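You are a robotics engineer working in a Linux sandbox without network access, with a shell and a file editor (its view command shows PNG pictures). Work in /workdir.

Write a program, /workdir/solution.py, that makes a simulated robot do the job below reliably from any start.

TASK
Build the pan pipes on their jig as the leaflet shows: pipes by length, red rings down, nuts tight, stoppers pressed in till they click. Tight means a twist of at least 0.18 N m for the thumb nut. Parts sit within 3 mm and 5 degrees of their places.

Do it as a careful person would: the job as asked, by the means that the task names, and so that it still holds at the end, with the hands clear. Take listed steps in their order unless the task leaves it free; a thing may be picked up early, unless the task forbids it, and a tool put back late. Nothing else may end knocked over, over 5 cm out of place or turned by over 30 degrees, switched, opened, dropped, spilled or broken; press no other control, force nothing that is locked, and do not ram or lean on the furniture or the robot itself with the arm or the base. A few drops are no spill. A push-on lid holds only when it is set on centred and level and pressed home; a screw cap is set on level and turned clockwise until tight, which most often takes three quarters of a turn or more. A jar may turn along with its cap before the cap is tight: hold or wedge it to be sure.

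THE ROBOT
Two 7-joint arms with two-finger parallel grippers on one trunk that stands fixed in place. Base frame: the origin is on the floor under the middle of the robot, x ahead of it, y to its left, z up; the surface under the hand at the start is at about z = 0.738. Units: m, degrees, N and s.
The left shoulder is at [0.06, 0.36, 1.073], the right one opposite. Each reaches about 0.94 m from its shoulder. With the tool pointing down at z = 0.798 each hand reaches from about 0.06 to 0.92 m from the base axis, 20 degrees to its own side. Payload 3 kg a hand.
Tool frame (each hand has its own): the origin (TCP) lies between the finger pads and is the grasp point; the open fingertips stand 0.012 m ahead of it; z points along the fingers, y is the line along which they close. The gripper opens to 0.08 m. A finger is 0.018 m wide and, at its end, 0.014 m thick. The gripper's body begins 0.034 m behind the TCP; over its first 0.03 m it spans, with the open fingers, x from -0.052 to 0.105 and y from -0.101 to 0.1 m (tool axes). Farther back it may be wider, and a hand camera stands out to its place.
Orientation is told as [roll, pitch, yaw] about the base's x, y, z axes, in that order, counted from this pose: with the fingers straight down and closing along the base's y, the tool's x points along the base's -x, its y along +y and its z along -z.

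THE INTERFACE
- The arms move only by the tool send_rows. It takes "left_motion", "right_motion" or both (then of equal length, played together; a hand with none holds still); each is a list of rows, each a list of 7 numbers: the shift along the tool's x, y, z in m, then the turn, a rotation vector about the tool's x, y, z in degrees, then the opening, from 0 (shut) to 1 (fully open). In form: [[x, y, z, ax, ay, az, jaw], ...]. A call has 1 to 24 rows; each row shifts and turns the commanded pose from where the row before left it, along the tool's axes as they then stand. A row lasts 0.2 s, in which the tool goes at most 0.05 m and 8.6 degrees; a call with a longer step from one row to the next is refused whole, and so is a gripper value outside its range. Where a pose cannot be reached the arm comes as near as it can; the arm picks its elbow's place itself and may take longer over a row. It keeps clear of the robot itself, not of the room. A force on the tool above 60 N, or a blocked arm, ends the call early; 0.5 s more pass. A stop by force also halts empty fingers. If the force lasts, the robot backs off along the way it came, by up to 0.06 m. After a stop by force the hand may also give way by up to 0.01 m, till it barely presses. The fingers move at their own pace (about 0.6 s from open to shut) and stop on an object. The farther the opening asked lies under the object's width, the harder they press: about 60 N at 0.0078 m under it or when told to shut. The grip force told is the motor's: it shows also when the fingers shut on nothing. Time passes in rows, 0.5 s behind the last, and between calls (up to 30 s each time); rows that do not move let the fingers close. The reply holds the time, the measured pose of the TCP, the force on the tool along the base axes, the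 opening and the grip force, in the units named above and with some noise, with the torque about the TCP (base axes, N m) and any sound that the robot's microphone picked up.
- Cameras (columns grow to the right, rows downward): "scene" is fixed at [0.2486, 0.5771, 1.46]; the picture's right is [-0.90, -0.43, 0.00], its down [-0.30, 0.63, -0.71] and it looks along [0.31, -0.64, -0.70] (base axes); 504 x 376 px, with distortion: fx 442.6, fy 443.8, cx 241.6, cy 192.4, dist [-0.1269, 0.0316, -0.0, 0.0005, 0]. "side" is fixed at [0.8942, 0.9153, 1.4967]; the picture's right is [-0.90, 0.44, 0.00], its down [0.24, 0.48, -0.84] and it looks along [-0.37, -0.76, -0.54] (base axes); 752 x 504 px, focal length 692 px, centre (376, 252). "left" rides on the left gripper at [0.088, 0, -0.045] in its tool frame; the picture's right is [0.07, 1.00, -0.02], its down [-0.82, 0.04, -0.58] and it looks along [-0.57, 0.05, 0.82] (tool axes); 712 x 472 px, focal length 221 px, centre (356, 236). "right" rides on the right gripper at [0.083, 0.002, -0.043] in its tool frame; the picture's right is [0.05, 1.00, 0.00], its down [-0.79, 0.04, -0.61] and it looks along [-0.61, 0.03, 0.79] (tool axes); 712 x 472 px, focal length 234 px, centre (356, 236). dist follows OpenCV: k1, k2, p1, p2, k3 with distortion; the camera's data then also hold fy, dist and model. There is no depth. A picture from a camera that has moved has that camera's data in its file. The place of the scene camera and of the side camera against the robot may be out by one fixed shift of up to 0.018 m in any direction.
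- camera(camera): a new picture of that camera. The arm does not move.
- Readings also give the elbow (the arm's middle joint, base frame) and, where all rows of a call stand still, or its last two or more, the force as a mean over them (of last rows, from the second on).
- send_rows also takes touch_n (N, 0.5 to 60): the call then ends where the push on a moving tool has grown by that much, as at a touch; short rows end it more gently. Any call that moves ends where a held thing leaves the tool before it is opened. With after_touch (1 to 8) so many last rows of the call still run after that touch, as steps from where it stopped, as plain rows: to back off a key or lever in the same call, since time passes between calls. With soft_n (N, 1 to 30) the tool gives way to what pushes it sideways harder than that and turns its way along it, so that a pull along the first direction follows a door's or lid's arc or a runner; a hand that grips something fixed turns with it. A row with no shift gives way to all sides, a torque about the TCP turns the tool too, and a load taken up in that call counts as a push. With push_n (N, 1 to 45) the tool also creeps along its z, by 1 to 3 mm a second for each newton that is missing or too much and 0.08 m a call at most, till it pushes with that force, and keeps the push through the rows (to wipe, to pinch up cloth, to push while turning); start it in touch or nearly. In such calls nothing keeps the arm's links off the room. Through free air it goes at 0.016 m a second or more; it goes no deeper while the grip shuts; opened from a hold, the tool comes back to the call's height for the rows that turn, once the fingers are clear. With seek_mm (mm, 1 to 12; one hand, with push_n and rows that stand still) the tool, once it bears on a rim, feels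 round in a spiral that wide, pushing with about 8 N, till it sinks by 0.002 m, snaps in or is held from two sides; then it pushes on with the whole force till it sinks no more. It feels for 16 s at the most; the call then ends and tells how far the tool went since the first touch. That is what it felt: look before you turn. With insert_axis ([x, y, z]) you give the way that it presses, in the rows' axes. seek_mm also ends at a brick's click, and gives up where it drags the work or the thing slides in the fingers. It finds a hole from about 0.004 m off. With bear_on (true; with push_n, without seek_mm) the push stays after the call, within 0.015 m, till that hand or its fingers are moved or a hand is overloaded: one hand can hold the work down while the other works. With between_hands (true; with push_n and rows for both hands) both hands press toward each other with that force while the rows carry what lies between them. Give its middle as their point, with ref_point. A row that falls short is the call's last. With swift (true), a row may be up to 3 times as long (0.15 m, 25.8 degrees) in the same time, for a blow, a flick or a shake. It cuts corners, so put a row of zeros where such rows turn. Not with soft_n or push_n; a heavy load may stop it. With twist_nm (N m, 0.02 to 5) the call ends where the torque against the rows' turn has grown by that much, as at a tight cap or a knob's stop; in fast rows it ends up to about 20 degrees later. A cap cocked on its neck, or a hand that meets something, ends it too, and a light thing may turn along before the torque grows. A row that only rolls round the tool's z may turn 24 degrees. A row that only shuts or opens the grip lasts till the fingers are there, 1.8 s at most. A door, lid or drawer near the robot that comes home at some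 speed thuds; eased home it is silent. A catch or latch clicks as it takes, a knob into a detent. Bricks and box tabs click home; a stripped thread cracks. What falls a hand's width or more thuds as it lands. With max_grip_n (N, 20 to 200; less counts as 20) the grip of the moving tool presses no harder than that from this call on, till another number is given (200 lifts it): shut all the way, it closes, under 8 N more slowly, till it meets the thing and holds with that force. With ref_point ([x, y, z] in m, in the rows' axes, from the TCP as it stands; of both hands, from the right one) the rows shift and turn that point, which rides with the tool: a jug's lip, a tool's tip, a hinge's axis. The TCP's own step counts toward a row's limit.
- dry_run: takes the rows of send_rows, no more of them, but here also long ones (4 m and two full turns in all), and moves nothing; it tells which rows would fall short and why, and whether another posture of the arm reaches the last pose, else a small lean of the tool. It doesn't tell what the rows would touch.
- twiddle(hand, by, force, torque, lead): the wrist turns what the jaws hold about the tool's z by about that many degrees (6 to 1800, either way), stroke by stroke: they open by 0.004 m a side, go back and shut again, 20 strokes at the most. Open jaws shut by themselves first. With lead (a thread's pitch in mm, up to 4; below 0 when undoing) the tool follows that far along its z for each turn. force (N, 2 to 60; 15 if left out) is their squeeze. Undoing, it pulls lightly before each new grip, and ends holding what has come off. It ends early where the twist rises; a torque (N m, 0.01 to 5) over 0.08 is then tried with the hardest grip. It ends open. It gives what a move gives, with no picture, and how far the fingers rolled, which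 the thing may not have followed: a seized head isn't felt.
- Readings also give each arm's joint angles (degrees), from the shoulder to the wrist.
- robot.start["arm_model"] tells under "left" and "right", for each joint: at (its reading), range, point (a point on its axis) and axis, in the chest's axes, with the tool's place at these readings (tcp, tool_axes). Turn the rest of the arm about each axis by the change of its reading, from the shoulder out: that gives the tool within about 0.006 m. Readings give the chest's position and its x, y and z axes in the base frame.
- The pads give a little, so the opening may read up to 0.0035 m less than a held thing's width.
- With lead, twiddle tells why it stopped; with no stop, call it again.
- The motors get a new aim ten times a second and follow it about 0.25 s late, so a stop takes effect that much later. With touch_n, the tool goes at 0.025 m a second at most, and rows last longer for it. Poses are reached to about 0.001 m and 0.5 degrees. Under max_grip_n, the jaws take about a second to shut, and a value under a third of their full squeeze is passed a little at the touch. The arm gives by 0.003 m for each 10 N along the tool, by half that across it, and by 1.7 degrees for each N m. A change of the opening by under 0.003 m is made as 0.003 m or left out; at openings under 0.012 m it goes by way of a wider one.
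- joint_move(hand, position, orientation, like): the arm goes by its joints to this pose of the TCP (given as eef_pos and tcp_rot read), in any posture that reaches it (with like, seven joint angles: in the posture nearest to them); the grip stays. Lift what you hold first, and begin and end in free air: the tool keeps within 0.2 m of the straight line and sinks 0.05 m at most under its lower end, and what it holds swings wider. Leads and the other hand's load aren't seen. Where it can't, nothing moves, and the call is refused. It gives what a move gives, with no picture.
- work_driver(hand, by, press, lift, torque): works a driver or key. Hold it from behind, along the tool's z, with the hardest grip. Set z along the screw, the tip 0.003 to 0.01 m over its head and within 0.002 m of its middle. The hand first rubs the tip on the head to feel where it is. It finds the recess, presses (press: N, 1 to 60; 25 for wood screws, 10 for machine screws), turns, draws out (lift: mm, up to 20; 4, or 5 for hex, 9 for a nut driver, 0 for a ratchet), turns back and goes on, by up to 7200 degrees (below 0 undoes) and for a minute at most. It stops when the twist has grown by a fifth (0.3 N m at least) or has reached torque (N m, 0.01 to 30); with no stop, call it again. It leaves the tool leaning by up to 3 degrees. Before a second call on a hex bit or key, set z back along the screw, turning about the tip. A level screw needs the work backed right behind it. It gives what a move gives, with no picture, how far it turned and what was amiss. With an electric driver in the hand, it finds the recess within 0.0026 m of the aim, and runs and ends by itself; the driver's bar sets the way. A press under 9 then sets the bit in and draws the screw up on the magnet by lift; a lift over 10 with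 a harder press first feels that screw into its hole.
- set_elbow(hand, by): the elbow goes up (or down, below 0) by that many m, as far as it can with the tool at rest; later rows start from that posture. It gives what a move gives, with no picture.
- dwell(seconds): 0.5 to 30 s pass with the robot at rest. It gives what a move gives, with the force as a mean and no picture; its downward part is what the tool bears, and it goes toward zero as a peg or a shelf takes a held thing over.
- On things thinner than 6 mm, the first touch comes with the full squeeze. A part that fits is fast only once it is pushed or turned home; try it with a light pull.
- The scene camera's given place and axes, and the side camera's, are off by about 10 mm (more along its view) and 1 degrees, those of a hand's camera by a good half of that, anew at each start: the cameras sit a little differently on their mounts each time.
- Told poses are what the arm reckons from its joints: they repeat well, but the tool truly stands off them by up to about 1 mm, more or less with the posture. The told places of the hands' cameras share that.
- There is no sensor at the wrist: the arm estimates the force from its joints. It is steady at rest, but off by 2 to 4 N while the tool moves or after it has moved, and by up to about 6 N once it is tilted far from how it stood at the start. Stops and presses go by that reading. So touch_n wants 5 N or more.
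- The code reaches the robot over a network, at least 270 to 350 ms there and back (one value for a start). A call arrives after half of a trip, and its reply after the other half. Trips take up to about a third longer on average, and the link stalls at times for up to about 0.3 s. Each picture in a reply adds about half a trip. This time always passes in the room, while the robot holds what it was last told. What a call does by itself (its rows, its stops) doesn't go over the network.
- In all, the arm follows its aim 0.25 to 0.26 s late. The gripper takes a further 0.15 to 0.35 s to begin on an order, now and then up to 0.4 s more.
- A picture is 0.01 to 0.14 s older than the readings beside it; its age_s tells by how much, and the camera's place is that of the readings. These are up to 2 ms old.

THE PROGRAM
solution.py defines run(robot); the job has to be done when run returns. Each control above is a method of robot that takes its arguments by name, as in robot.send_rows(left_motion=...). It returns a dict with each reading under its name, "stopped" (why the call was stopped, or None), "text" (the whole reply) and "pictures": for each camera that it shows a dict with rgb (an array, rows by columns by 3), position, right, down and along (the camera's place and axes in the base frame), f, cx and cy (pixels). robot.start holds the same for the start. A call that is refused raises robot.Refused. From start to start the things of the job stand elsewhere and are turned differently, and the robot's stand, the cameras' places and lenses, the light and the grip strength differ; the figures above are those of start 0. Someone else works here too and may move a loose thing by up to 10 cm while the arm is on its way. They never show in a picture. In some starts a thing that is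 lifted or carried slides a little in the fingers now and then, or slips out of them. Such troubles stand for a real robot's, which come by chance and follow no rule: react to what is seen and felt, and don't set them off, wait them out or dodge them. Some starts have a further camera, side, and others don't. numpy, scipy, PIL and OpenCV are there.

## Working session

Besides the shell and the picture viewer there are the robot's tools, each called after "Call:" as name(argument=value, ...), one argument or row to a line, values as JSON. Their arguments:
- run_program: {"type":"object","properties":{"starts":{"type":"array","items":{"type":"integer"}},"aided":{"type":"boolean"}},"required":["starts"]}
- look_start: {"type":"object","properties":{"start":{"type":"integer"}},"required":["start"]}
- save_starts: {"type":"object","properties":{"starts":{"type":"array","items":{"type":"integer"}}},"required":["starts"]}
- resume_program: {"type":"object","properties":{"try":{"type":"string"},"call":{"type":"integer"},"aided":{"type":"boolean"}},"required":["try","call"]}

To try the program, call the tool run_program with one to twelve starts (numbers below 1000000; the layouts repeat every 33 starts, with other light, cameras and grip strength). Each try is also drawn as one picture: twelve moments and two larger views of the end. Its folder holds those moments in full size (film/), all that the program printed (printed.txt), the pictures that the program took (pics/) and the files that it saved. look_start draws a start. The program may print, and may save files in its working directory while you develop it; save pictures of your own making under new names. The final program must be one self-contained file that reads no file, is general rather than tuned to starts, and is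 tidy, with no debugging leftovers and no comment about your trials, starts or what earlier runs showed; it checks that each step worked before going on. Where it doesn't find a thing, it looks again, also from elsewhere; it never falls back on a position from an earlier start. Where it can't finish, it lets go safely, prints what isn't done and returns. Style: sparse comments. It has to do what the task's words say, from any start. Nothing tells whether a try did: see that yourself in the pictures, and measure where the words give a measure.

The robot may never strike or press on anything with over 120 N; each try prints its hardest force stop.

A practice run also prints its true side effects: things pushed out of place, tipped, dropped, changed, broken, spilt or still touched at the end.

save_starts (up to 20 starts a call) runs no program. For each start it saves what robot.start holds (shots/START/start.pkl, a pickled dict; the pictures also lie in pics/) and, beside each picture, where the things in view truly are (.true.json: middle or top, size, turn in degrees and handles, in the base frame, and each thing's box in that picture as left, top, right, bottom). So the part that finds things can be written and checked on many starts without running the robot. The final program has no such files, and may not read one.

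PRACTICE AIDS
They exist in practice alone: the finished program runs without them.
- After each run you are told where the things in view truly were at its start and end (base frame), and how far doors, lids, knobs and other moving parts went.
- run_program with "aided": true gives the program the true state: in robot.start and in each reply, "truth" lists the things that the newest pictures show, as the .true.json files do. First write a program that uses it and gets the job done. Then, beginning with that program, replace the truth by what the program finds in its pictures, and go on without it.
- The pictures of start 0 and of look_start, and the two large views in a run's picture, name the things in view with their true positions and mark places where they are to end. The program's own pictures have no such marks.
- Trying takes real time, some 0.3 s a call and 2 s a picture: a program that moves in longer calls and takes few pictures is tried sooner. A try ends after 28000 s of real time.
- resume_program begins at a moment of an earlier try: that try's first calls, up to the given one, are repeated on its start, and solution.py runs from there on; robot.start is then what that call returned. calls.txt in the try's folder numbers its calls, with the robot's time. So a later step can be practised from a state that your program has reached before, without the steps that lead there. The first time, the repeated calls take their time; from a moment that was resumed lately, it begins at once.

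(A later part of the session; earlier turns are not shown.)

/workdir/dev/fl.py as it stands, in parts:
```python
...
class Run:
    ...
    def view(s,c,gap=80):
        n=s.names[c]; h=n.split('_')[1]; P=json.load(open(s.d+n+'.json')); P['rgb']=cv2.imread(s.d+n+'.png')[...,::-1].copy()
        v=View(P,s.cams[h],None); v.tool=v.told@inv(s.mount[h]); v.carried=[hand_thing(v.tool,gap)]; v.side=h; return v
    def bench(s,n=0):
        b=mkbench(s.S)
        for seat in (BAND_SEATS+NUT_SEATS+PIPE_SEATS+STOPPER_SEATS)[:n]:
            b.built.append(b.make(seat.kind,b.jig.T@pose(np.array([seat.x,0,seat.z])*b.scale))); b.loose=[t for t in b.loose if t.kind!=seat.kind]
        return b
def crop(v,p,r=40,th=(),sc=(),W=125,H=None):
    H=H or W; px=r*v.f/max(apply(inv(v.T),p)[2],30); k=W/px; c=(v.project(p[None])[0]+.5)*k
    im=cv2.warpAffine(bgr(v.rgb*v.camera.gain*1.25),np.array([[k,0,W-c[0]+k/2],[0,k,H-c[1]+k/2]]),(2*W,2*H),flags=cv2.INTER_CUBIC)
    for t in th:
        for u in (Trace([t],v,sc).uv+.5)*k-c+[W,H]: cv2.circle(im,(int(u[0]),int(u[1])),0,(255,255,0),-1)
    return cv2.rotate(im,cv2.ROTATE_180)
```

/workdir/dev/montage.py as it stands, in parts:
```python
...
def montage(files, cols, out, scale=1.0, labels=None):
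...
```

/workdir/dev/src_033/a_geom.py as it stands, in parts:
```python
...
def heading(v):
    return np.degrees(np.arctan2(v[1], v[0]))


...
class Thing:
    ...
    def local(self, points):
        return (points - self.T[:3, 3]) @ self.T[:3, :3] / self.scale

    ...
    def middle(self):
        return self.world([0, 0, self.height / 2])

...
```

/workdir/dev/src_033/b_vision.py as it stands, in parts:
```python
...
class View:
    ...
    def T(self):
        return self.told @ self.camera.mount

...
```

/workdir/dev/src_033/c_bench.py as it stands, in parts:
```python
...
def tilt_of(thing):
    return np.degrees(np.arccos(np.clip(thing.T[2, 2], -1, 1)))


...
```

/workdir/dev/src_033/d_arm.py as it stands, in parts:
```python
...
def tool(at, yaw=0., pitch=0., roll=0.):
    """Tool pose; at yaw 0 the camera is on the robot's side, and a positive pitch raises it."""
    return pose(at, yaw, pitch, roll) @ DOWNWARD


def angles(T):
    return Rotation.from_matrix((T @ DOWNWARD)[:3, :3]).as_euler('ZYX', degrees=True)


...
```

Call:
run_program(
  starts=[89,64,65,53,54,55,57,59,60,62,48,49],
)

```text
start 89: the program ran to its end; ended at 2747 s after 1318 calls; force stops 0; side effects: none; picture: runs/036_start89/film.png
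truly, at the start (base frame, m): post band middle [0.558, 0.122, 0.775], turned -81.0 degrees; plain band middle [0.605, -0.235, 0.75], turned -71.0 degrees; cane pipe middle [0.759, -0.354, 0.841], turned -163.0 degrees; cane pipe middle [0.752, 0.277, 0.83], turned -21.0 degrees; cane pipe middle [0.855, -0.349, 0.821], turned 116.0 degrees; cane pipe middle [0.763, 0.246, 0.807], turned 17.0 degrees; cane pipe middle [0.753, -0.277, 0.801], turned 130.0 degrees; cane pipe middle [0.677, 0.223, 0.79], turned -4.0 degrees; cane pipe middle [0.847, -0.265, 0.785], turned 34.0 degrees; cane pipe middle [0.689, 0.292, 0.78], turned -110.0 degrees; thumb nut middle [0.619, 0.202, 0.746], turned 18.0 degrees; thumb nut middle [0.68, -0.294, 0.746], turned 48.0 degrees; pipe stopper middle [0.595, 0.168, 0.748], turned 91.0 degrees; pipe stopper middle [0.664, 0.107, 0.748], turned 72.0 degrees; pipe stopper middle [0.63, 0.056, 0.751], turned 76.0 degrees; pipe stopper middle [0.654, -0.009, 0.751], turned -53.0 degrees
truly, at the end (base frame, m): post band middle [0.76, -0.02, 0.801], turned -81.0 degrees; plain band middle [0.76, -0.02, 0.811], turned -81.0 degrees; cane pipe middle [0.747, 0.06, 0.862], turned -148.0 degrees; cane pipe middle [0.751, 0.037, 0.851], turned 110.0 degrees; cane pipe middle [0.754, 0.014, 0.842], turned -139.0 degrees; cane pipe middle [0.758, -0.009, 0.829], turned -176.0 degrees; cane pipe middle [0.762, -0.031, 0.822], turned 133.0 degrees; cane pipe middle [0.765, -0.054, 0.812], turned 54.0 degrees; cane pipe middle [0.769, -0.077, 0.806], turned 98.0 degrees; cane pipe middle [0.773, -0.099, 0.801], turned -5.0 degrees; thumb nut middle [0.739, 0.11, 0.823], turned 113.0 degrees; thumb nut middle [0.78, -0.149, 0.823], turned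 -85.0 degrees; pipe stopper middle [0.762, -0.031, 0.884], turned 124.0 degrees; pipe stopper middle [0.758, -0.009, 0.898], turned 166.0 degrees; pipe stopper middle [0.769, -0.077, 0.853], turned -56.0 degrees; pipe stopper middle [0.747, 0.06, 0.965], turned -37.0 degrees
fit the pipe 2: the pipe 2 slipped out of the fingers
fit the pipe 6: the pipe 6 slipped out of the fingers
fit the pipe 6: the pipe 6 slipped out of the fingers
fit the stopper of pipe 4: the stopper slipped out of the fingers
fit the stopper of pipe 4: the grip missed the stopper
fit the stopper of pipe 6: the grip missed the stopper
fit the stopper of pipe 8: the grip missed the stopper
The pan pipes are built.

start 64: the program ran to its end; ended at 2460 s after 1232 calls; force stops 0; side effects: none; picture: runs/036_start64/film.png
truly, at the start (base frame, m): post band middle [0.451, 0.144, 0.784], turned 86.0 degrees; plain band middle [0.502, -0.21, 0.761], turned -81.0 degrees; cane pipe middle [0.729, -0.247, 0.852], turned 37.0 degrees; cane pipe middle [0.653, -0.255, 0.84], turned 69.0 degrees; cane pipe middle [0.656, 0.245, 0.831], turned 100.0 degrees; cane pipe middle [0.615, 0.314, 0.817], turned -176.0 degrees; cane pipe middle [0.739, -0.338, 0.81], turned 162.0 degrees; cane pipe middle [0.558, 0.324, 0.8], turned -87.0 degrees; cane pipe middle [0.589, 0.256, 0.794], turned -107.0 degrees; cane pipe middle [0.658, -0.355, 0.789], turned 9.0 degrees; thumb nut middle [0.531, 0.239, 0.754], turned 100.0 degrees; thumb nut middle [0.617, -0.305, 0.754], turned -38.0 degrees; pipe stopper middle [0.555, 0.154, 0.756], turned -154.0 degrees; pipe stopper middle [0.552, 0.112, 0.756], turned 58.0 degrees; pipe stopper middle [0.56, 0.073, 0.756], turned 111.0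 degrees; pipe stopper middle [0.536, -0.021, 0.756], turned -162.0 degrees
truly, at the end (base frame, m): post band middle [0.658, -0.01, 0.81], turned 99.0 degrees; plain band middle [0.658, -0.01, 0.821], turned -82.0 degrees; cane pipe middle [0.646, 0.073, 0.874], turned 67.0 degrees; cane pipe middle [0.649, 0.049, 0.862], turned -20.0 degrees; cane pipe middle [0.653, 0.026, 0.853], turned 161.0 degrees; cane pipe middle [0.656, 0.002, 0.839], turned -126.0 degrees; cane pipe middle [0.66, -0.022, 0.832], turned 159.0 degrees; cane pipe middle [0.664, -0.045, 0.822], turned -11.0 degrees; cane pipe middle [0.667, -0.069, 0.816], turned -46.0 degrees; cane pipe middle [0.67, -0.093, 0.811], turned 9.0 degrees; thumb nut middle [0.638, 0.124, 0.834], turned 179.0 degrees; thumb nut middle [0.678, -0.144, 0.834], turned -31.0 degrees; pipe stopper middle [0.653, 0.026, 0.938], turned -90.0 degrees; pipe stopper middle [0.667, -0.069, 0.864], turned -74.0 degrees; pipe stopper middle [0.664, -0.045, 0.876], turned 104.0 degrees; pipe stopper middle [0.66, -0.022, 0.896], turned -92.0 degrees
fit the right nut: the pipe 2 slipped out of the fingers
fit the stopper of pipe 6: the stopper slipped out of the fingers
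fit the stopper of pipe 8: the stopper slipped out of the fingers
The pan pipes are built.

start 65: the program ran to its end; ended at 2771 s after 1340 calls; force stops 0; side effects: none; picture: runs/036_start65/film.png
truly, at the start (base frame, m): post band middle [0.363, 0.214, 0.775], turned 88.0 degrees; plain band middle [0.434, -0.112, 0.757], turned -80.0 degrees; cane pipe middle [0.5, 0.31, 0.842], turned 129.0 degrees; cane pipe middle [0.545, 0.409, 0.831], turned 160.0 degrees; cane pipe middle [0.666, -0.197, 0.823], turned 140.0 degrees; cane pipe middle [0.594, -0.25, 0.81], turned -73.0 degrees; cane pipe middle [0.604, 0.322, 0.803], turned -111.0 degrees; cane pipe middle [0.569, -0.166, 0.793], turned -42.0 degrees; cane pipe middle [0.502, 0.368, 0.788], turned 134.0 degrees; cane pipe middle [0.65, -0.141, 0.783], turned -113.0 degrees; thumb nut middle [0.458, 0.336, 0.75], turned -134.0 degrees; thumb nut middle [0.542, -0.214, 0.75], turned -169.0 degrees; pipe stopper middle [0.421, 0.236, 0.752], turned 106.0 degrees; pipe stopper middle [0.483, 0.188, 0.752], turned 119.0 degrees; pipe stopper middle [0.432, 0.144, 0.752], turned -103.0 degrees; pipe stopper middle [0.436, 0.103, 0.752], turned 89.0 degrees
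truly, at the end (base frame, m): post band middle [0.579, 0.081, 0.803], turned 100.0 degrees; plain band middle [0.579, 0.081, 0.813], turned -80.0 degrees; cane pipe middle [0.565, 0.158, 0.863], turned -125.0 degrees; cane pipe middle [0.569, 0.136, 0.852], turned -116.0 degrees; cane pipe middle [0.573, 0.114, 0.843], turned -115.0 degrees; cane pipe middle [0.577, 0.092, 0.83], turned -26.0 degrees; cane pipe middle [0.58, 0.069, 0.824], turned -42.0 degrees; cane pipe middle [0.584, 0.047, 0.814], turned -62.0 degrees; cane pipe middle [0.588, 0.025, 0.808], turned -135.0 degrees; cane pipe middle [0.593, 0.003, 0.804], turned -117.0 degrees; thumb nut middle [0.557, 0.207, 0.825], turned -60.0 degrees; thumb nut middle [0.6, -0.045, 0.825], turned 16.0 degrees; pipe stopper middle [0.573, 0.114, 0.924], turned -70.0 degrees; pipe stopper middle [0.584, 0.047, 0.865], turned -92.0 degrees; pipe stopper middle [0.577, 0.092, 0.897], turned -58.0 degrees; pipe stopper middle [0.569, 0.136, 0.941], turned -70.0 degrees
fit the stopper of pipe 8: no stopper is within reach
fit the stopper of pipe 8: no stopper is within reach
fit the stopper of pipe 8: no stopper is within reach
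fit the stopper of pipe 8: no stopper is within reach
fit the stopper of pipe 8: no stopper is within reach
fit the stopper of pipe 8: no stopper is within reach
fit the stopper of pipe 8: no stopper is within reach
fit the stopper of pipe 8: no stopper is within reach
fit the stopper of pipe 8: the fingers were stopped on the way to the stopper
fit the stopper of pipe 8: the fingers were stopped on the way to the stopper
The pan pipes are built.

start 53: the program ran to its end; ended at 1655 s after 844 calls; force stops 0; side effects: none; picture: runs/036_start53/film.png
truly, at the start (base frame, m): post band middle [0.542, -0.008, 0.773], turned 75.0 degrees; plain band middle [0.484, -0.354, 0.75], turned -97.0 degrees; cane pipe middle [0.68, -0.549, 0.838], turned 38.0 degrees; cane pipe middle [0.777, 0.047, 0.827], turned 41.0 degrees; cane pipe middle [0.768, 0.09, 0.818], turned -58.0 degrees; cane pipe middle [0.688, 0.132, 0.804], turned -138.0 degrees; cane pipe middle [0.6, -0.503, 0.798], turned 42.0 degrees; cane pipe middle [0.641, -0.437, 0.788], turned -11.0 degrees; cane pipe middle [0.708, -0.472, 0.782], turned 40.0 degrees; cane pipe middle [0.685, 0.052, 0.777], turned -45.0 degrees; thumb nut middle [0.657, 0.09, 0.743], turned 29.0 degrees; thumb nut middle [0.537, -0.445, 0.743], turned -171.0 degrees; pipe stopper middle [0.584, -0.02, 0.748], turned -102.0 degrees; pipe stopper middle [0.589, -0.095, 0.748], turned -92.0 degrees; pipe stopper middle [0.564, -0.114, 0.748], turned 52.0 degrees; pipe stopper middle [0.609, -0.19, 0.745], turned -139.0 degrees
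truly, at the end (base frame, m): post band middle [0.682, -0.21, 0.798], turned 83.0 degrees; plain band middle [0.682, -0.21, 0.808], turned -97.0 degrees; cane pipe middle [0.693, -0.13, 0.859], turned 38.0 degrees; cane pipe middle [0.69, -0.153, 0.848], turned 84.0 degrees; cane pipe middle [0.687, -0.176, 0.839], turned -14.0 degrees; cane pipe middle [0.684, -0.198, 0.826], turned -122.0 degrees; cane pipe middle [0.68, -0.221, 0.819], turned 45.0 degrees; cane pipe middle [0.678, -0.244, 0.809], turned -9.0 degrees; cane pipe middle [0.676, -0.267, 0.803], turned 82.0 degrees; cane pipe middle [0.672, -0.29, 0.799], turned -44.0 degrees; thumb nut middle [0.699, -0.08, 0.82], turned -74.0 degrees; thumb nut middle [0.665, -0.34, 0.82], turned -150.0 degrees; pipe stopper middle [0.69, -0.153, 0.94], turned 2.0 degrees; pipe stopper middle [0.687, -0.176, 0.922], turned -47.0 degrees; pipe stopper middle [0.693, -0.13, 0.962], turned 142.0 degrees; pipe stopper middle [0.68, -0.221, 0.881], turned -89.0 degrees
The pan pipes are built.

start 54: the program ran to its end; ended at 1909 s after 1014 calls; force stops 0; side effects: none; picture: runs/036_start54/film.png
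truly, at the start (base frame, m): post band middle [0.387, 0.006, 0.783], turned 84.0 degrees; plain band middle [0.355, -0.305, 0.762], turned -94.0 degrees; cane pipe middle [0.545, -0.463, 0.847], turned 51.0 degrees; cane pipe middle [0.564, -0.4, 0.836], turned -43.0 degrees; cane pipe middle [0.622, 0.078, 0.827], turned -34.0 degrees; cane pipe middle [0.514, -0.38, 0.814], turned -50.0 degrees; cane pipe middle [0.535, 0.096, 0.808], turned -175.0 degrees; cane pipe middle [0.61, 0.125, 0.798], turned -171.0 degrees; cane pipe middle [0.477, -0.474, 0.792], turned -129.0 degrees; cane pipe middle [0.531, 0.167, 0.788], turned -63.0 degrees; thumb nut middle [0.437, 0.094, 0.755], turned -92.0 degrees; thumb nut middle [0.466, -0.394, 0.755], turned -161.0 degrees; pipe stopper middle [0.477, 0.025, 0.757], turned 11.0 degrees; pipe stopper middle [0.437, -0.006, 0.757], turned 101.0 degrees; pipe stopper middle [0.448, -0.097, 0.76], turned 177.0 degrees; pipe stopper middle [0.416, -0.105, 0.757], turned 130.0 degrees
truly, at the end (base frame, m): post band middle [0.539, -0.154, 0.808], turned 86.0 degrees; plain band middle [0.539, -0.154, 0.818], turned -94.0 degrees; cane pipe middle [0.545, -0.077, 0.867], turned 82.0 degrees; cane pipe middle [0.543, -0.099, 0.856], turned -76.0 degrees; cane pipe middle [0.542, -0.121, 0.848], turned 11.0 degrees; cane pipe middle [0.54, -0.144, 0.835], turned -178.0 degrees; cane pipe middle [0.539, -0.166, 0.828], turned -175.0 degrees; cane pipe middle [0.536, -0.188, 0.818], turned -84.0 degrees; cane pipe middle [0.535, -0.21, 0.813], turned -131.0 degrees; cane pipe middle [0.533, -0.232, 0.809], turned -59.0 degrees; thumb nut middle [0.53, -0.281, 0.829], turned -61.0 degrees; thumb nut middle [0.549, -0.028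, 0.829], turned 2.0 degrees; pipe stopper middle [0.54, -0.144, 0.901], turned -106.0 degrees; pipe stopper middle [0.536, -0.188, 0.869], turned -109.0 degrees; pipe stopper middle [0.545, -0.077, 0.966], turned 177.0 degrees; pipe stopper middle [0.539, -0.166, 0.888], turned -103.0 degrees
fit the pipe 4: the pipe 4 slipped out of the fingers
The pan pipes are built.

start 55: the program ran to its end; ended at 2327 s after 1154 calls; force stops 0; side effects: none; picture: runs/036_start55/film.png
truly, at the start (base frame, m): post band middle [0.372, 0.191, 0.779], turned -87.0 degrees; plain band middle [0.383, -0.155, 0.757], turned 92.0 degrees; cane pipe middle [0.638, -0.195, 0.844], turned -67.0 degrees; cane pipe middle [0.49, 0.371, 0.833], turned -97.0 degrees; cane pipe middle [0.526, -0.304, 0.824], turned 124.0 degrees; cane pipe middle [0.532, -0.209, 0.811], turned -120.0 degrees; cane pipe middle [0.493, 0.283, 0.804], turned 55.0 degrees; cane pipe middle [0.564, 0.336, 0.794], turned -33.0 degrees; cane pipe middle [0.597, -0.258, 0.788], turned -113.0 degrees; cane pipe middle [0.603, 0.292, 0.784], turned -175.0 degrees; thumb nut middle [0.408, 0.23, 0.75], turned -30.0 degrees; thumb nut middle [0.491, -0.201, 0.75], turned 27.0 degrees; pipe stopper middle [0.472, 0.208, 0.752], turned 35.0 degrees; pipe stopper middle [0.429, 0.146, 0.755], turned 172.0 degrees; pipe stopper middle [0.431, 0.116, 0.752], turned 148.0 degrees; pipe stopper middle [0.475, 0.057, 0.752], turned -101.0 degrees
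truly, at the end (base frame, m): post band middle [0.558, 0.036, 0.804], turned -87.0 degrees; plain band middle [0.559, 0.036, 0.814], turned 93.0 degrees; cane pipe middle [0.553, 0.116, 0.865], turned -69.0 degrees; cane pipe middle [0.555, 0.093, 0.854], turned -23.0 degrees; cane pipe middle [0.556, 0.07, 0.845], turned -159.0 degrees; cane pipe middle [0.558, 0.048, 0.832], turned 20.0 degrees; cane pipe middle [0.558, 0.025, 0.825], turned 56.0 degrees; cane pipe middle [0.56, 0.002, 0.815], turned -3.0 degrees; cane pipe middle [0.562, -0.02, 0.809], turned -105.0 degrees; cane pipe middle [0.563, -0.044, 0.805], turned -87.0 degrees; thumb nut middle [0.566, -0.093, 0.826], turned 77.0 degrees; thumb nut middle [0.55, 0.165, 0.826], turned 93.0 degrees; pipe stopper middle [0.558, 0.048, 0.9], turned -78.0 degrees; pipe stopper middle [0.553, 0.116, 0.966], turned 172.0 degrees; pipe stopper middle [0.562, -0.02, 0.855], turned -79.0 degrees; pipe stopper middle [0.558, 0.025, 0.886], turned -59.0 degrees
fit the right nut: the nut slipped out of the fingers
fit the right nut: the nut slipped out of the fingers
fit the pipe 3: the pipe 3 slipped out of the fingers
fit the pipe 4: the pipe 4 slipped out of the fingers
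fit the pipe 8: the pipe 8 slipped out of the fingers
The pan pipes are built.

start 57: the program ran to its end; ended at 2268 s after 1101 calls; force stops 0; side effects: none; picture: runs/036_start57/film.png
truly, at the start (base frame, m): post band middle [0.534, 0.119, 0.783], turned -97.0 degrees; plain band middle [0.493, -0.216, 0.76], turned -97.0 degrees; cane pipe middle [0.772, 0.18, 0.848], turned -128.0 degrees; cane pipe middle [0.731, -0.31, 0.837], turned 107.0 degrees; cane pipe middle [0.672, -0.386, 0.828], turned 28.0 degrees; cane pipe middle [0.752, 0.23, 0.814], turned -157.0 degrees; cane pipe middle [0.613, -0.363, 0.808], turned 144.0 degrees; cane pipe middle [0.638, -0.307, 0.797], turned -80.0 degrees; cane pipe middle [0.703, 0.232, 0.792], turned 92.0 degrees; cane pipe middle [0.695, 0.172, 0.787], turned -2.0 degrees; thumb nut middle [0.595, 0.159, 0.753], turned -138.0 degrees; thumb nut middle [0.594, -0.271, 0.753], turned 114.0 degrees; pipe stopper middle [0.583, 0.113, 0.755], turned -84.0 degrees; pipe stopper middle [0.48, 0.103, 0.747], turned 73.0 degrees; pipe stopper middle [0.484, 0.007, 0.755], turned -88.0 degrees; pipe stopper middle [0.621, -0.037, 0.755], turned -2.0 degrees
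truly, at the end (base frame, m): post band middle [0.689, -0.07, 0.808], turned -97.0 degrees; plain band middle [0.689, -0.07, 0.818], turned -97.0 degrees; cane pipe middle [0.699, 0.011, 0.869], turned -114.0 degrees; cane pipe middle [0.697, -0.012, 0.858], turned -170.0 degrees; cane pipe middle [0.694, -0.035, 0.849], turned 27.0 degrees; cane pipe middle [0.691, -0.058, 0.836], turned -167.0 degrees; cane pipe middle [0.688, -0.081, 0.829], turned -133.0 degrees; cane pipe middle [0.685, -0.105, 0.819], turned -6.0 degrees; cane pipe middle [0.683, -0.127, 0.813], turned 115.0 degrees; cane pipe middle [0.68, -0.151, 0.809], turned 60.0 degrees; thumb nut middle [0.674, -0.2, 0.83], turned 15.0 degrees; thumb nut middle [0.704, 0.06, 0.83], turned 81.0 degrees; pipe stopper middle [0.691, -0.058, 0.905], turned -88.0 degrees; pipe stopper middle [0.694, -0.035, 0.932], turned -1.0 degrees; pipe stopper middle [0.688, -0.081, 0.891], turned -89.0 degrees; pipe stopper middle [0.683, -0.127, 0.86], turned -56.0 degrees
fit the pipe 2: the pipe 2 slipped out of the fingers
fit the pipe 5: the pipe 5 slipped out of the fingers
fit the pipe 6: the pipe 6 slipped out of the fingers
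fit the stopper of pipe 6: the fingers were stopped on the way to the stopper
fit the stopper of pipe 7: the stopper slipped out of the fingers
The pan pipes are built.

start 59: the program ran to its end; ended at 3122 s after 1426 calls; force stops 0; side effects: none; picture: runs/036_start59/film.png
truly, at the start (base frame, m): post band middle [0.36, -0.011, 0.773], turned 69.0 degrees; plain band middle [0.318, -0.333, 0.754], turned 69.0 degrees; cane pipe middle [0.518, -0.519, 0.842], turned -15.0 degrees; cane pipe middle [0.531, 0.032, 0.831], turned 82.0 degrees; cane pipe middle [0.633, 0.069, 0.822], turned 6.0 degrees; cane pipe middle [0.534, 0.135, 0.809], turned -116.0 degrees; cane pipe middle [0.605, 0.011, 0.802], turned 28.0 degrees; cane pipe middle [0.479, -0.444, 0.792], turned -90.0 degrees; cane pipe middle [0.41, -0.506, 0.786], turned 154.0 degrees; cane pipe middle [0.533, -0.46, 0.781], turned 50.0 degrees; thumb nut middle [0.482, 0.09, 0.747], turned 107.0 degrees; thumb nut middle [0.375, -0.463, 0.747], turned 10.0 degrees; pipe stopper middle [0.474, -0.002, 0.749], turned -158.0 degrees; pipe stopper middle [0.413, -0.078, 0.749], turned -153.0 degrees; pipe stopper middle [0.476, -0.114, 0.749], turned -51.0 degrees; pipe stopper middle [0.459, -0.197, 0.749], turned 79.0 degrees
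truly, at the end (base frame, m): post band middle [0.525, -0.208, 0.802], turned 79.0 degrees; plain band middle [0.525, -0.208, 0.812], turned 79.0 degrees; cane pipe middle [0.541, -0.129, 0.864], turned 15.0 degrees; cane pipe middle [0.536, -0.151, 0.852], turned 20.0 degrees; cane pipe middle [0.532, -0.174, 0.843], turned 32.0 degrees; cane pipe middle [0.527, -0.197, 0.83], turned -116.0 degrees; cane pipe middle [0.523, -0.22, 0.823], turned 100.0 degrees; cane pipe middle [0.519, -0.242, 0.813], turned -137.0 degrees; cane pipe middle [0.514, -0.265, 0.807], turned 153.0 degrees; cane pipe middle [0.509, -0.289, 0.803], turned 96.0 degrees; thumb nut middle [0.551, -0.079, 0.824], turned 122.0 degrees; thumb nut middle [0.5, -0.338, 0.824], turned 81.0 degrees; pipe stopper middle [0.527, -0.197, 0.899], turned -112.0 degrees; pipe stopper middle [0.532, -0.174, 0.926], turned -94.0 degrees; pipe stopper middle [0.523, -0.22, 0.886], turned -111.0 degrees; pipe stopper middle [0.536, -0.151, 0.945], turned -94.0 degrees
fit the stopper of pipe 6: the fingers were stopped on the way to the stopper
fit the stopper of pipe 6: the fingers were stopped on the way to the stopper
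fit the stopper of pipe 7: the fingers were stopped on the way to the stopper
fit the stopper of pipe 7: the fingers were stopped on the way to the stopper
fit the stopper of pipe 7: the fingers were stopped on the way to the stopper
fit the stopper of pipe 7: the fingers were stopped on the way to the stopper
fit the stopper of pipe 7: the fingers were stopped on the way to the stopper
fit the stopper of pipe 7: the fingers were stopped on the way to the stopper
fit the stopper of pipe 7: the fingers were stopped on the way to the stopper
fit the stopper of pipe 7: the fingers were stopped on the way to the stopper
fit the stopper of pipe 7: the fingers were stopped on the way to the stopper
fit the stopper of pipe 7: the fingers were stopped on the way to the stopper
fit the stopper of pipe 7: the fingers were stopped on the way to the stopper
Not done: fit the stopper of pipe 7; fit the stopper of pipe 8

start 60: the program ran to its end; ended at 1949 s after 962 calls; force stops 0; side effects: none; picture: runs/036_start60/film.png
truly, at the start (base frame, m): post band middle [0.378, 0.238, 0.78], turned -87.0 degrees; plain band middle [0.418, -0.136, 0.757], turned 96.0 degrees; cane pipe middle [0.54, 0.389, 0.847], turned 80.0 degrees; cane pipe middle [0.665, -0.238, 0.836], turned 109.0 degrees; cane pipe middle [0.596, 0.384, 0.826], turned -93.0 degrees; cane pipe middle [0.631, 0.335, 0.812], turned -34.0 degrees; cane pipe middle [0.643, -0.192, 0.805], turned 147.0 degrees; cane pipe middle [0.588, -0.191, 0.795], turned 5.0 degrees; cane pipe middle [0.532, 0.34, 0.789], turned -60.0 degrees; cane pipe middle [0.588, -0.255, 0.785], turned -51.0 degrees; thumb nut middle [0.468, 0.354, 0.749], turned -62.0 degrees; thumb nut middle [0.501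, -0.223, 0.749], turned -44.0 degrees; pipe stopper middle [0.483, 0.27, 0.751], turned -59.0 degrees; pipe stopper middle [0.442, 0.219, 0.751], turned -129.0 degrees; pipe stopper middle [0.474, 0.138, 0.755], turned 127.0 degrees; pipe stopper middle [0.442, 0.117, 0.751], turned 157.0 degrees
truly, at the end (base frame, m): post band middle [0.585, 0.072, 0.805], turned -86.0 degrees; plain band middle [0.585, 0.071, 0.816], turned 94.0 degrees; cane pipe middle [0.58, 0.154, 0.869], turned 79.0 degrees; cane pipe middle [0.581, 0.131, 0.857], turned -159.0 degrees; cane pipe middle [0.583, 0.107, 0.848], turned 7.0 degrees; cane pipe middle [0.584, 0.083, 0.834], turned 57.0 degrees; cane pipe middle [0.586, 0.06, 0.827], turned -158.0 degrees; cane pipe middle [0.587, 0.036, 0.817], turned -2.0 degrees; cane pipe middle [0.589, 0.012, 0.811], turned -3.0 degrees; cane pipe middle [0.59, -0.012, 0.806], turned 39.0 degrees; thumb nut middle [0.576, 0.206, 0.829], turned -73.0 degrees; thumb nut middle [0.594, -0.063, 0.829], turned -42.0 degrees; pipe stopper middle [0.583, 0.107, 0.933], turned -94.0 degrees; pipe stopper middle [0.584, 0.083, 0.905], turned -94.0 degrees; pipe stopper middle [0.58, 0.154, 0.975], turned 127.0 degrees; pipe stopper middle [0.586, 0.06, 0.891], turned -95.0 degrees
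The pan pipes are built.

start 62: the program ran to its end; ended at 2214 s after 1126 calls; force stops 0; side effects: none; picture: runs/036_start62/film.png
truly, at the start (base frame, m): post band middle [0.521, 0.108, 0.778], turned 93.0 degrees; plain band middle [0.522, -0.256, 0.752], turned 109.0 degrees; cane pipe middle [0.737, 0.194, 0.845], turned -159.0 degrees; cane pipe middle [0.777, -0.356, 0.834], turned -63.0 degrees; cane pipe middle [0.717, 0.26, 0.825], turned -178.0 degrees; cane pipe middle [0.691, -0.321, 0.811], turned -46.0 degrees; cane pipe middle [0.675, 0.192, 0.804], turned 26.0 degrees; cane pipe middle [0.786, -0.321, 0.793], turned 41.0 degrees; cane pipe middle [0.635, 0.268, 0.787], turned 50.0 degrees; cane pipe middle [0.682, -0.379, 0.783], turned 77.0 degrees; thumb nut middle [0.629, 0.197, 0.747], turned -61.0 degrees; thumb nut middle [0.685, -0.286, 0.747], turned -113.0 degrees; pipe stopper middle [0.572, 0.091, 0.75], turned -115.0 degrees; pipe stopper middle [0.487, 0.065, 0.75], turned 90.0 degrees; pipe stopper middle [0.571, 0.028, 0.75], turned -69.0 degrees; pipe stopper middle [0.588, -0.042, 0.753], turned 47.0 degrees
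truly, at the end (base frame, m): post band middle [0.715, -0.054, 0.804], turned 93.0 degrees; plain band middle [0.715, -0.054, 0.815], turned 93.0 degrees; cane pipe middle [0.71, 0.029, 0.867], turned -159.0 degrees; cane pipe middle [0.711, 0.005, 0.856], turned 21.0 degrees; cane pipe middle [0.712, -0.019, 0.846], turned -22.0 degrees; cane pipe middle [0.714, -0.042, 0.832], turned -50.0 degrees; cane pipe middle [0.715, -0.067, 0.826], turned 71.0 degrees; cane pipe middle [0.716, -0.09, 0.815], turned 63.0 degrees; cane pipe middle [0.718, -0.114, 0.809], turned 92.0 degrees; cane pipe middle [0.719, -0.138, 0.805], turned 70.0 degrees; thumb nut middle [0.723, -0.189, 0.827], turned -42.0 degrees; thumb nut middle [0.706, 0.081, 0.827], turned 37.0 degrees; pipe stopper middle [0.718, -0.114, 0.857], turned -78.0 degrees; pipe stopper middle [0.716, -0.09, 0.869], turned -111.0 degrees; pipe stopper middle [0.714, -0.042, 0.904], turned -78.0 degrees; pipe stopper middle [0.71, 0.029, 0.973], turned 31.0 degrees
fit the right nut: the grip missed the nut
fit the stopper of pipe 3: the stopper slipped out of the fingers
fit the stopper of pipe 8: the grip missed the stopper
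fit the stopper of pipe 8: the grip missed the stopper
The pan pipes are built.

start 48: the program ran to its end; ended at 2478 s after 1319 calls; force stops 0; side effects: none; picture: runs/036_start48/film.png
truly, at the start (base frame, m): post band middle [0.541, 0.211, 0.775], turned 93.0 degrees; plain band middle [0.582, -0.122, 0.753], turned 107.0 degrees; cane pipe middle [0.796, -0.162, 0.838], turned -46.0 degrees; cane pipe middle [0.74, 0.309, 0.827], turned 5.0 degrees; cane pipe middle [0.748, -0.174, 0.819], turned 28.0 degrees; cane pipe middle [0.675, 0.3, 0.806], turned -106.0 degrees; cane pipe middle [0.756, -0.261, 0.799], turned -46.0 degrees; cane pipe middle [0.72, 0.388, 0.789], turned 116.0 degrees; cane pipe middle [0.836, -0.23, 0.784], turned 136.0 degrees; cane pipe middle [0.664, 0.376, 0.779], turned -117.0 degrees; thumb nut middle [0.631, 0.282, 0.746], turned 46.0 degrees; thumb nut middle [0.695, -0.198, 0.746], turned -86.0 degrees; pipe stopper middle [0.617, 0.188, 0.751], turned -75.0 degrees; pipe stopper middle [0.587, 0.188, 0.748], turned 157.0 degrees; pipe stopper middle [0.601, 0.121, 0.748], turned -142.0 degrees; pipe stopper middle [0.617, 0.076, 0.751], turned -12.0 degrees
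truly, at the end (base frame, m): post band middle [0.74, 0.061, 0.799], turned 98.0 degrees; plain band middle [0.741, 0.062, 0.809], turned 98.0 degrees; cane pipe middle [0.73, 0.139, 0.859], turned -16.0 degrees; cane pipe middle [0.733, 0.117, 0.848], turned 95.0 degrees; cane pipe middle [0.736, 0.095, 0.839], turned -75.0 degrees; cane pipe middle [0.739, 0.073, 0.826], turned -46.0 degrees; cane pipe middle [0.742, 0.051, 0.82], turned -12.0 degrees; cane pipe middle [0.746, 0.028, 0.81], turned -155.0 degrees; cane pipe middle [0.748, 0.006, 0.804], turned -168.0 degrees; cane pipe middle [0.751, -0.016, 0.8], turned 135.0 degrees; thumb nut middle [0.723, 0.187, 0.821], turned 93.0 degrees; thumb nut middle [0.758, -0.064, 0.821], turned -109.0 degrees; pipe stopper middle [0.733, 0.117, 0.937], turned 15.0 degrees; pipe stopper middle [0.746, 0.028, 0.86], turned -78.0 degrees; pipe stopper middle [0.739, 0.073, 0.893], turned -75.0 degrees; pipe stopper middle [0.73, 0.139, 0.958], turned 3.0 degrees
The pan pipes are built.

start 49: the simulator could not run this start; take another
```

```bash
cd /workdir/dev; ls ../runs/036_start59 ../runs/036_start59/film; cat fl.py; cat montage.py; cmp ../solution.py <(cat ../solution.py) && diff -r ../src src_033 && echo same
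```

```text
../runs/036_start59:
calls.txt
film
film.png
pics
printed.txt
solution.py

../runs/036_start59/film:
00_0s.png
01_61s.png
02_190s.png
03_300s.png
04_462s.png
05_704s.png
06_1077s.png
07_1327s.png
08_1638s.png
09_2018s.png
10_2769s.png
11_3122s.png
# loader for runs of the final build
from lib import *
import json
cv2.setNumThreads(1)
class R0: start={f'{h}_{k}':v for h in('left','right') for k,v in(('eef_pos',[.5,0,1]),('tcp_rot',[0,0,0]),('finger_gap',.08))}
Arm.manages=lambda s,p:True
class Run:
    def __init__(s,run):
        s.d=f'/workdir/runs/{run}/pics/'; s.cams={h:Camera() for h in('left','right')}; s.mount={}
        s.names={int(os.path.basename(f).split('_')[0]):os.path.basename(f)[:-5] for f in glob.glob(s.d+'*.json')}; s.names.pop(0); s.calls=sorted(s.names)
        for h in s.cams:
            v=View(dict(json.load(open(s.d+f'000_{h}.json')),rgb=0),s.cams[h],None); M=inv(DOWNWARD)@v.told; M[:3,3]=85,0,-44; s.mount[h]=M
        f=f'/tmp/fl_{run}.pkl'
        if not os.path.exists(f):
            V=[s.view(c) for c in s.calls[:17]]
            rings=Thing('rings',find_rows(*V[0].discs(pose([580,0,755]),(330,480),(6.2,0,-1),(12.5,1,1)),RINGS_X,1)[0]@pose(-10*UP)); U=[]
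            for W in (V[1:9],V[9:17]):
                mat=rings.world(list(itertools.product(range(-200,201,10),range(-50,51,10),[0])))
                W[0].camera.gain=128/np.median(sample(W[0].rgb,W[0].project(mat[W[0].shows(mat)])),0); fit([rings],W[:1],(7,7,3,0,0,1)); centre_rings(rings,W[:1]); S=[]
                for v in W:
                    if g:=sight_rings(v,rings,7): S.append(g); e=calibrate(S,rings)
                print('cal',len(S),round(e,2)); U+=[W[0],W[3],*W[-3:]]
            centre_rings(rings,U); fit([rings],U,(1,1,1,0,0,.3,.5)); b=Bench(rings); b.follow_work(U[:2]); b.search(U); print('missing',b.missing)
            pickle.dump(dict(rings=(rings.T,b.scale),built=[('jig',b.jig.T)],loose=[(t.kind,t.T) for t in b.loose],held=[],cams={h:(c.mount,c.gain) for h,c in s.cams.items()},parts={}),open(f,'wb'))
        s.S=pickle.load(open(f,'rb'))
        for h,c in s.cams.items(): c.mount,c.gain=s.S['cams'][h]
    def view(s,c,gap=80):
        n=s.names[c]; h=n.split('_')[1]; P=json.load(open(s.d+n+'.json')); P['rgb']=cv2.imread(s.d+n+'.png')[...,::-1].copy()
        v=View(P,s.cams[h],None); v.tool=v.told@inv(s.mount[h]); v.carried=[hand_thing(v.tool,gap)]; v.side=h; return v
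    def bench(s,n=0):
        b=mkbench(s.S)
        for seat in (BAND_SEATS+NUT_SEATS+PIPE_SEATS+STOPPER_SEATS)[:n]:
            b.built.append(b.make(seat.kind,b.jig.T@pose(np.array([seat.x,0,seat.z])*b.scale))); b.loose=[t for t in b.loose if t.kind!=seat.kind]
        return b
def crop(v,p,r=40,th=(),sc=(),W=125,H=None):
    H=H or W; px=r*v.f/max(apply(inv(v.T),p)[2],30); k=W/px; c=(v.project(p[None])[0]+.5)*k
    im=cv2.warpAffine(bgr(v.rgb*v.camera.gain*1.25),np.array([[k,0,W-c[0]+k/2],[0,k,H-c[1]+k/2]]),(2*W,2*H),flags=cv2.INTER_CUBIC)
    for t in th:
        for u in (Trace([t],v,sc).uv+.5)*k-c+[W,H]: cv2.circle(im,(int(u[0]),int(u[1])),0,(255,255,0),-1)
    return cv2.rotate(im,cv2.ROTATE_180)
import sys, cv2, numpy as np
def montage(files, cols, out, scale=1.0, labels=None):
    ims=[cv2.imread(f) if isinstance(f,str) else f for f in files]
    ims=[cv2.resize(i,None,fx=scale,fy=scale,interpolation=cv2.INTER_AREA if scale<1 else cv2.INTER_CUBIC) for i in ims]
    h=max(i.shape[0] for i in ims); w=max(i.shape[1] for i in ims)
    rows=(len(ims)+cols-1)//cols
    M=np.zeros((rows*h,cols*w,3),np.uint8)
    for k,i in enumerate(ims):
        r,c=divmod(k,cols)
        M[r*h:r*h+i.shape[0],c*w:c*w+i.shape[1]]=i
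        t=labels[k] if labels else (files[k][-28:] if isinstance(files[k],str) else str(k))
        cv2.putText(M,t,(c*w+3,r*h+14),0,0.45,(0,255,255),1)
    cv2.imwrite(out,M)
if __name__=='__main__':
    montage(sys.argv[4:],int(sys.argv[2]),sys.argv[1],float(sys.argv[3]))
same
```

View /workdir/runs/036_start59/film.png

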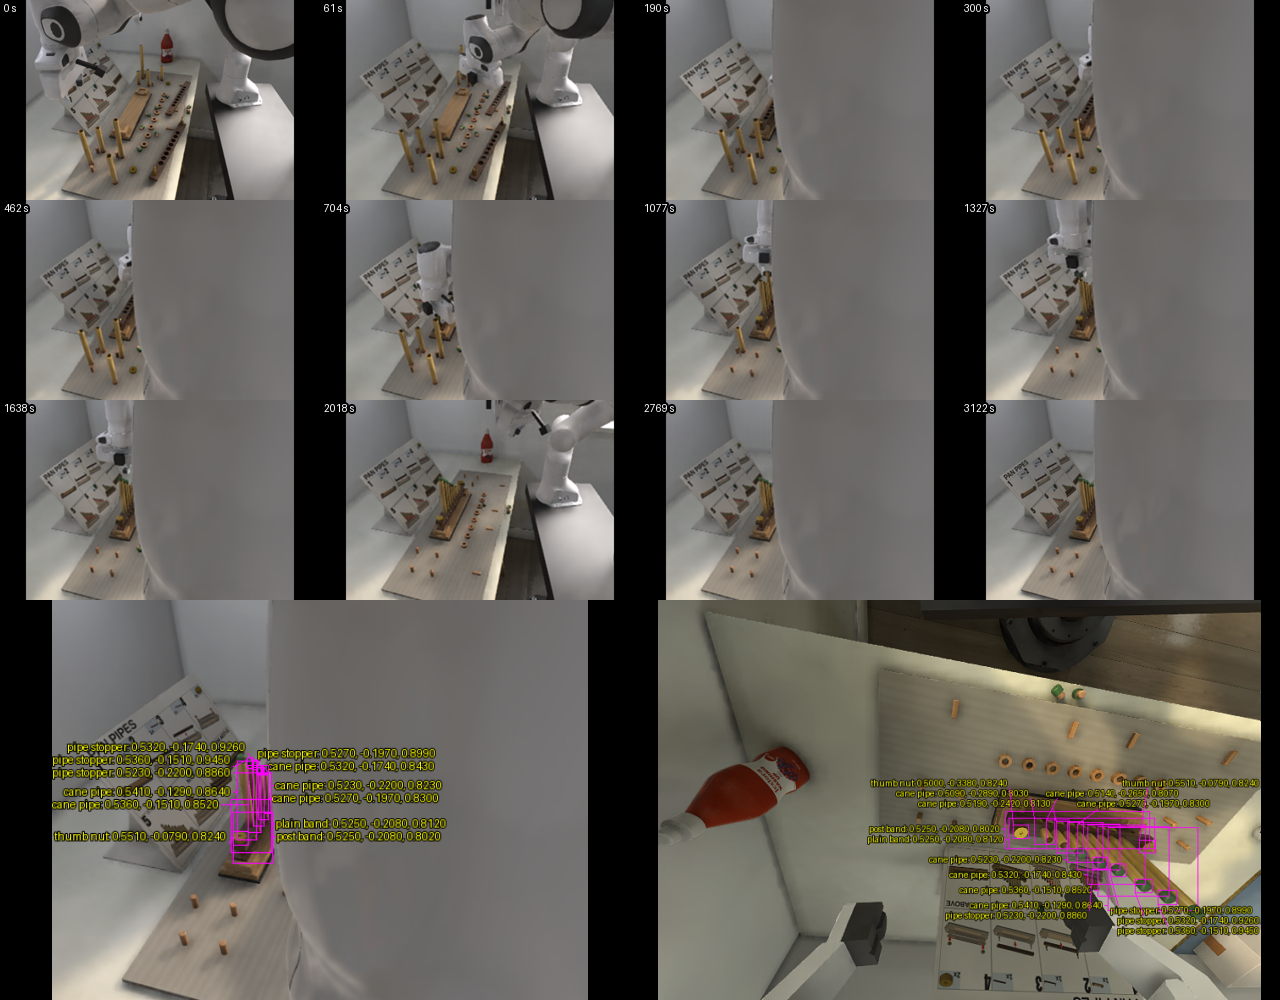

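```bash
cd /workdir/dev; sed -n '1375,1428p' ../runs/036_start59/calls.txt | cut -c1-230
```

```text
1375 2974.2 s send_rows
1376 2974.6 s camera
1377 2975.4 s dry_run
1378 2977.8 s send_rows
1379 2978.2 s camera
1380 2980.1 s send_rows
1381 2981.2 s send_rows
1382 2983.6 s send_rows
1383 2985.4 s send_rows
1384 2987.1 s send_rows
1385 2988.8 s send_rows
1386 2990.5 s send_rows
1387 2994.1 s dry_run
1388 2999.8 s send_rows
1389 3002.4 s send_rows
1390 3004.4 s joint_move
1391 3022.4 s dry_run
1392 3028.1 s send_rows
1393 3031.8 s send_rows
1394 3032.2 s camera
1395 3032.9 s dry_run
1396 3035.4 s send_rows
1397 3035.8 s camera
1398 3037.7 s send_rows
1399 3038.8 s send_rows
1400 3041.3 s send_rows
1401 3043.1 s send_rows
1402 3044.7 s send_rows
1403 3046.4 s send_rows
1404 3048.2 s send_rows
1405 3051.7 s dry_run
1406 3057.3 s send_rows
1407 3060.1 s send_rows
1408 3062.3 s joint_move
1409 3079.7 s dry_run
1410 3086.3 s send_rows
1411 3091.1 s send_rows
1412 3091.6 s camera
1413 3092.4 s dry_run
1414 3094.9 s send_rows
1415 3095.3 s camera
1416 3097.2 s send_rows
1417 3098.3 s send_rows
1418 3100.7 s send_rows
1419 3102.3 s send_rows
1420 3104.1 s send_rows
1421 3105.7 s send_rows
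1422 3107.5 s send_rows
1423 3111.2 s dry_run
1424 3116.9 s send_rows
1425 3119.6 s send_rows
1426 3121.4 s joint_move
```

```bash
cd /workdir/dev; cat > t99.py <<'E'
from fl import *
r=Run(sys.argv[1]); b=r.bench()
print('mat',b.mat,'rings',b.rings.T[:3,3],heading(b.rings.T[:3,0]))
for t in b.loose:
    if t.kind=='stopper': print(b.rings.local(t.middle).round(1),t.middle.round(),round(tilt_of(t)),round(heading(t.T[:3,2])))
for c in r.calls:
    if c>=int(sys.argv[2]):
        v=r.view(c)
        if v.tool[2,3]<b.mat+70: print(c,v.side,v.tool[:3,3].round(),b.rings.local(v.tool[:3,3]).round(),angles(v.tool).round())
E
OMP_NUM_THREADS=1 python3 t99.py 036_start59 850
```

```text
cal 8 0.14
cal 8 0.09
missing []
mat 740.2539042328353 rings [ 424.73 -193.2   740.25] 79.13756352616029
[-43.8  -8.5  10.9] [ 425. -238.  751.] 0 0
[  2.5 -34.5   8.3] [ 459. -197.  749.] 93 152
[109.6  33.3   8.3] [413. -78. 749.] 93 -79
[ 86.2 -35.2   8.3] [ 476. -114.  749.] 93 -125
[-155.2   20.9    8.3] [ 374. -343.  749.] 93 62
[-69.5 134.1   1.4] [ 278. -237.  742.] 180 79
[-104.   130.8   -1.7] [ 275. -271.  738.] 93 -136
[194.4 -12.4   8.3] [474.  -3. 749.] 93 128
853 right [407.  31. 785.] [215.  59.  44.] [19. 50.  0.]
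887 right [476.  -3. 778.] [195. -14.  38.] [98.  0.  0.]
906 right [422.  28. 784.] [215.  44.  44.] [ 7. 45.  0.]
943 left [ 470. -112.  781.] [ 87. -29.  40.] [ -5. -12.   0.]
976 right [407.  31. 784.] [215.  59.  44.] [19. 50. -0.]
1010 right [ 379. -343.  778.] [-154.   16.   38.] [92.  0. -0.]
1021 left [ 274. -232.  773.] [-66. 139.  33.] [-41. -20.   0.]
1046 left [ 276. -231.  772.] [-65. 137.  31.] [-41. -20.  -0.]
1101 right [ 393. -278.  779.] [-88.  15.  38.] [40.  0.  0.]
1118 right [400.  36. 784.] [219.  66.  43.] [168.  50.  -0.]
1156 left [ 276. -233.  774.] [-66. 137.  33.] [-41. -20.  -0.]
1180 left [ 276. -231.  772.] [-65. 138.  31.] [-41. -20.   0.]
1238 left [ 277. -232.  772.] [-65. 137.  31.] [-41. -20.  -0.]
1257 left [ 276. -232.  772.] [-65. 138.  31.] [-41. -20.   0.]
1283 left [ 276. -231.  772.] [-65. 137.  32.] [-41. -20.   0.]
1343 left [ 276. -232.  771.] [-66. 137.  31.] [-41. -20.  -0.]
1368 left [ 276. -231.  772.] [-65. 138.  31.] [-41. -20.   0.]
1392 left [ 276. -231.  771.] [-64. 137.  31.] [-41. -20.   0.]
1450 left [ 277. -269.  772.] [-102.  130.   32.] [-103.  -12.    0.]
1468 left [ 284. -235.  772.] [-67. 129.  31.] [-146.  -20.    0.]
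1487 left [ 276. -267.  772.] [-100.  131.   32.] [-75. -12.   0.]
```

```bash
cd /workdir/dev; cat > t100.py <<'E'
from fl import *
r=Run('036_start59'); b=r.bench(); S=[t for t in b.loose if t.kind=='stopper' and b.rings.local(t.middle)[1]>100]
ims=[]
for c in (1021,1392,1450,1468):
    i=r.calls.index(c)
    for k in r.calls[i-1:i+1]:
        v=r.view(k,28); ims.append(crop(v,(S[0].middle+S[1].middle)/2,42,S,b.things,W=160,H=130))
montage(ims,4,'m.png')
E
OMP_NUM_THREADS=1 python3 t100.py
```

```text
(no output)
```

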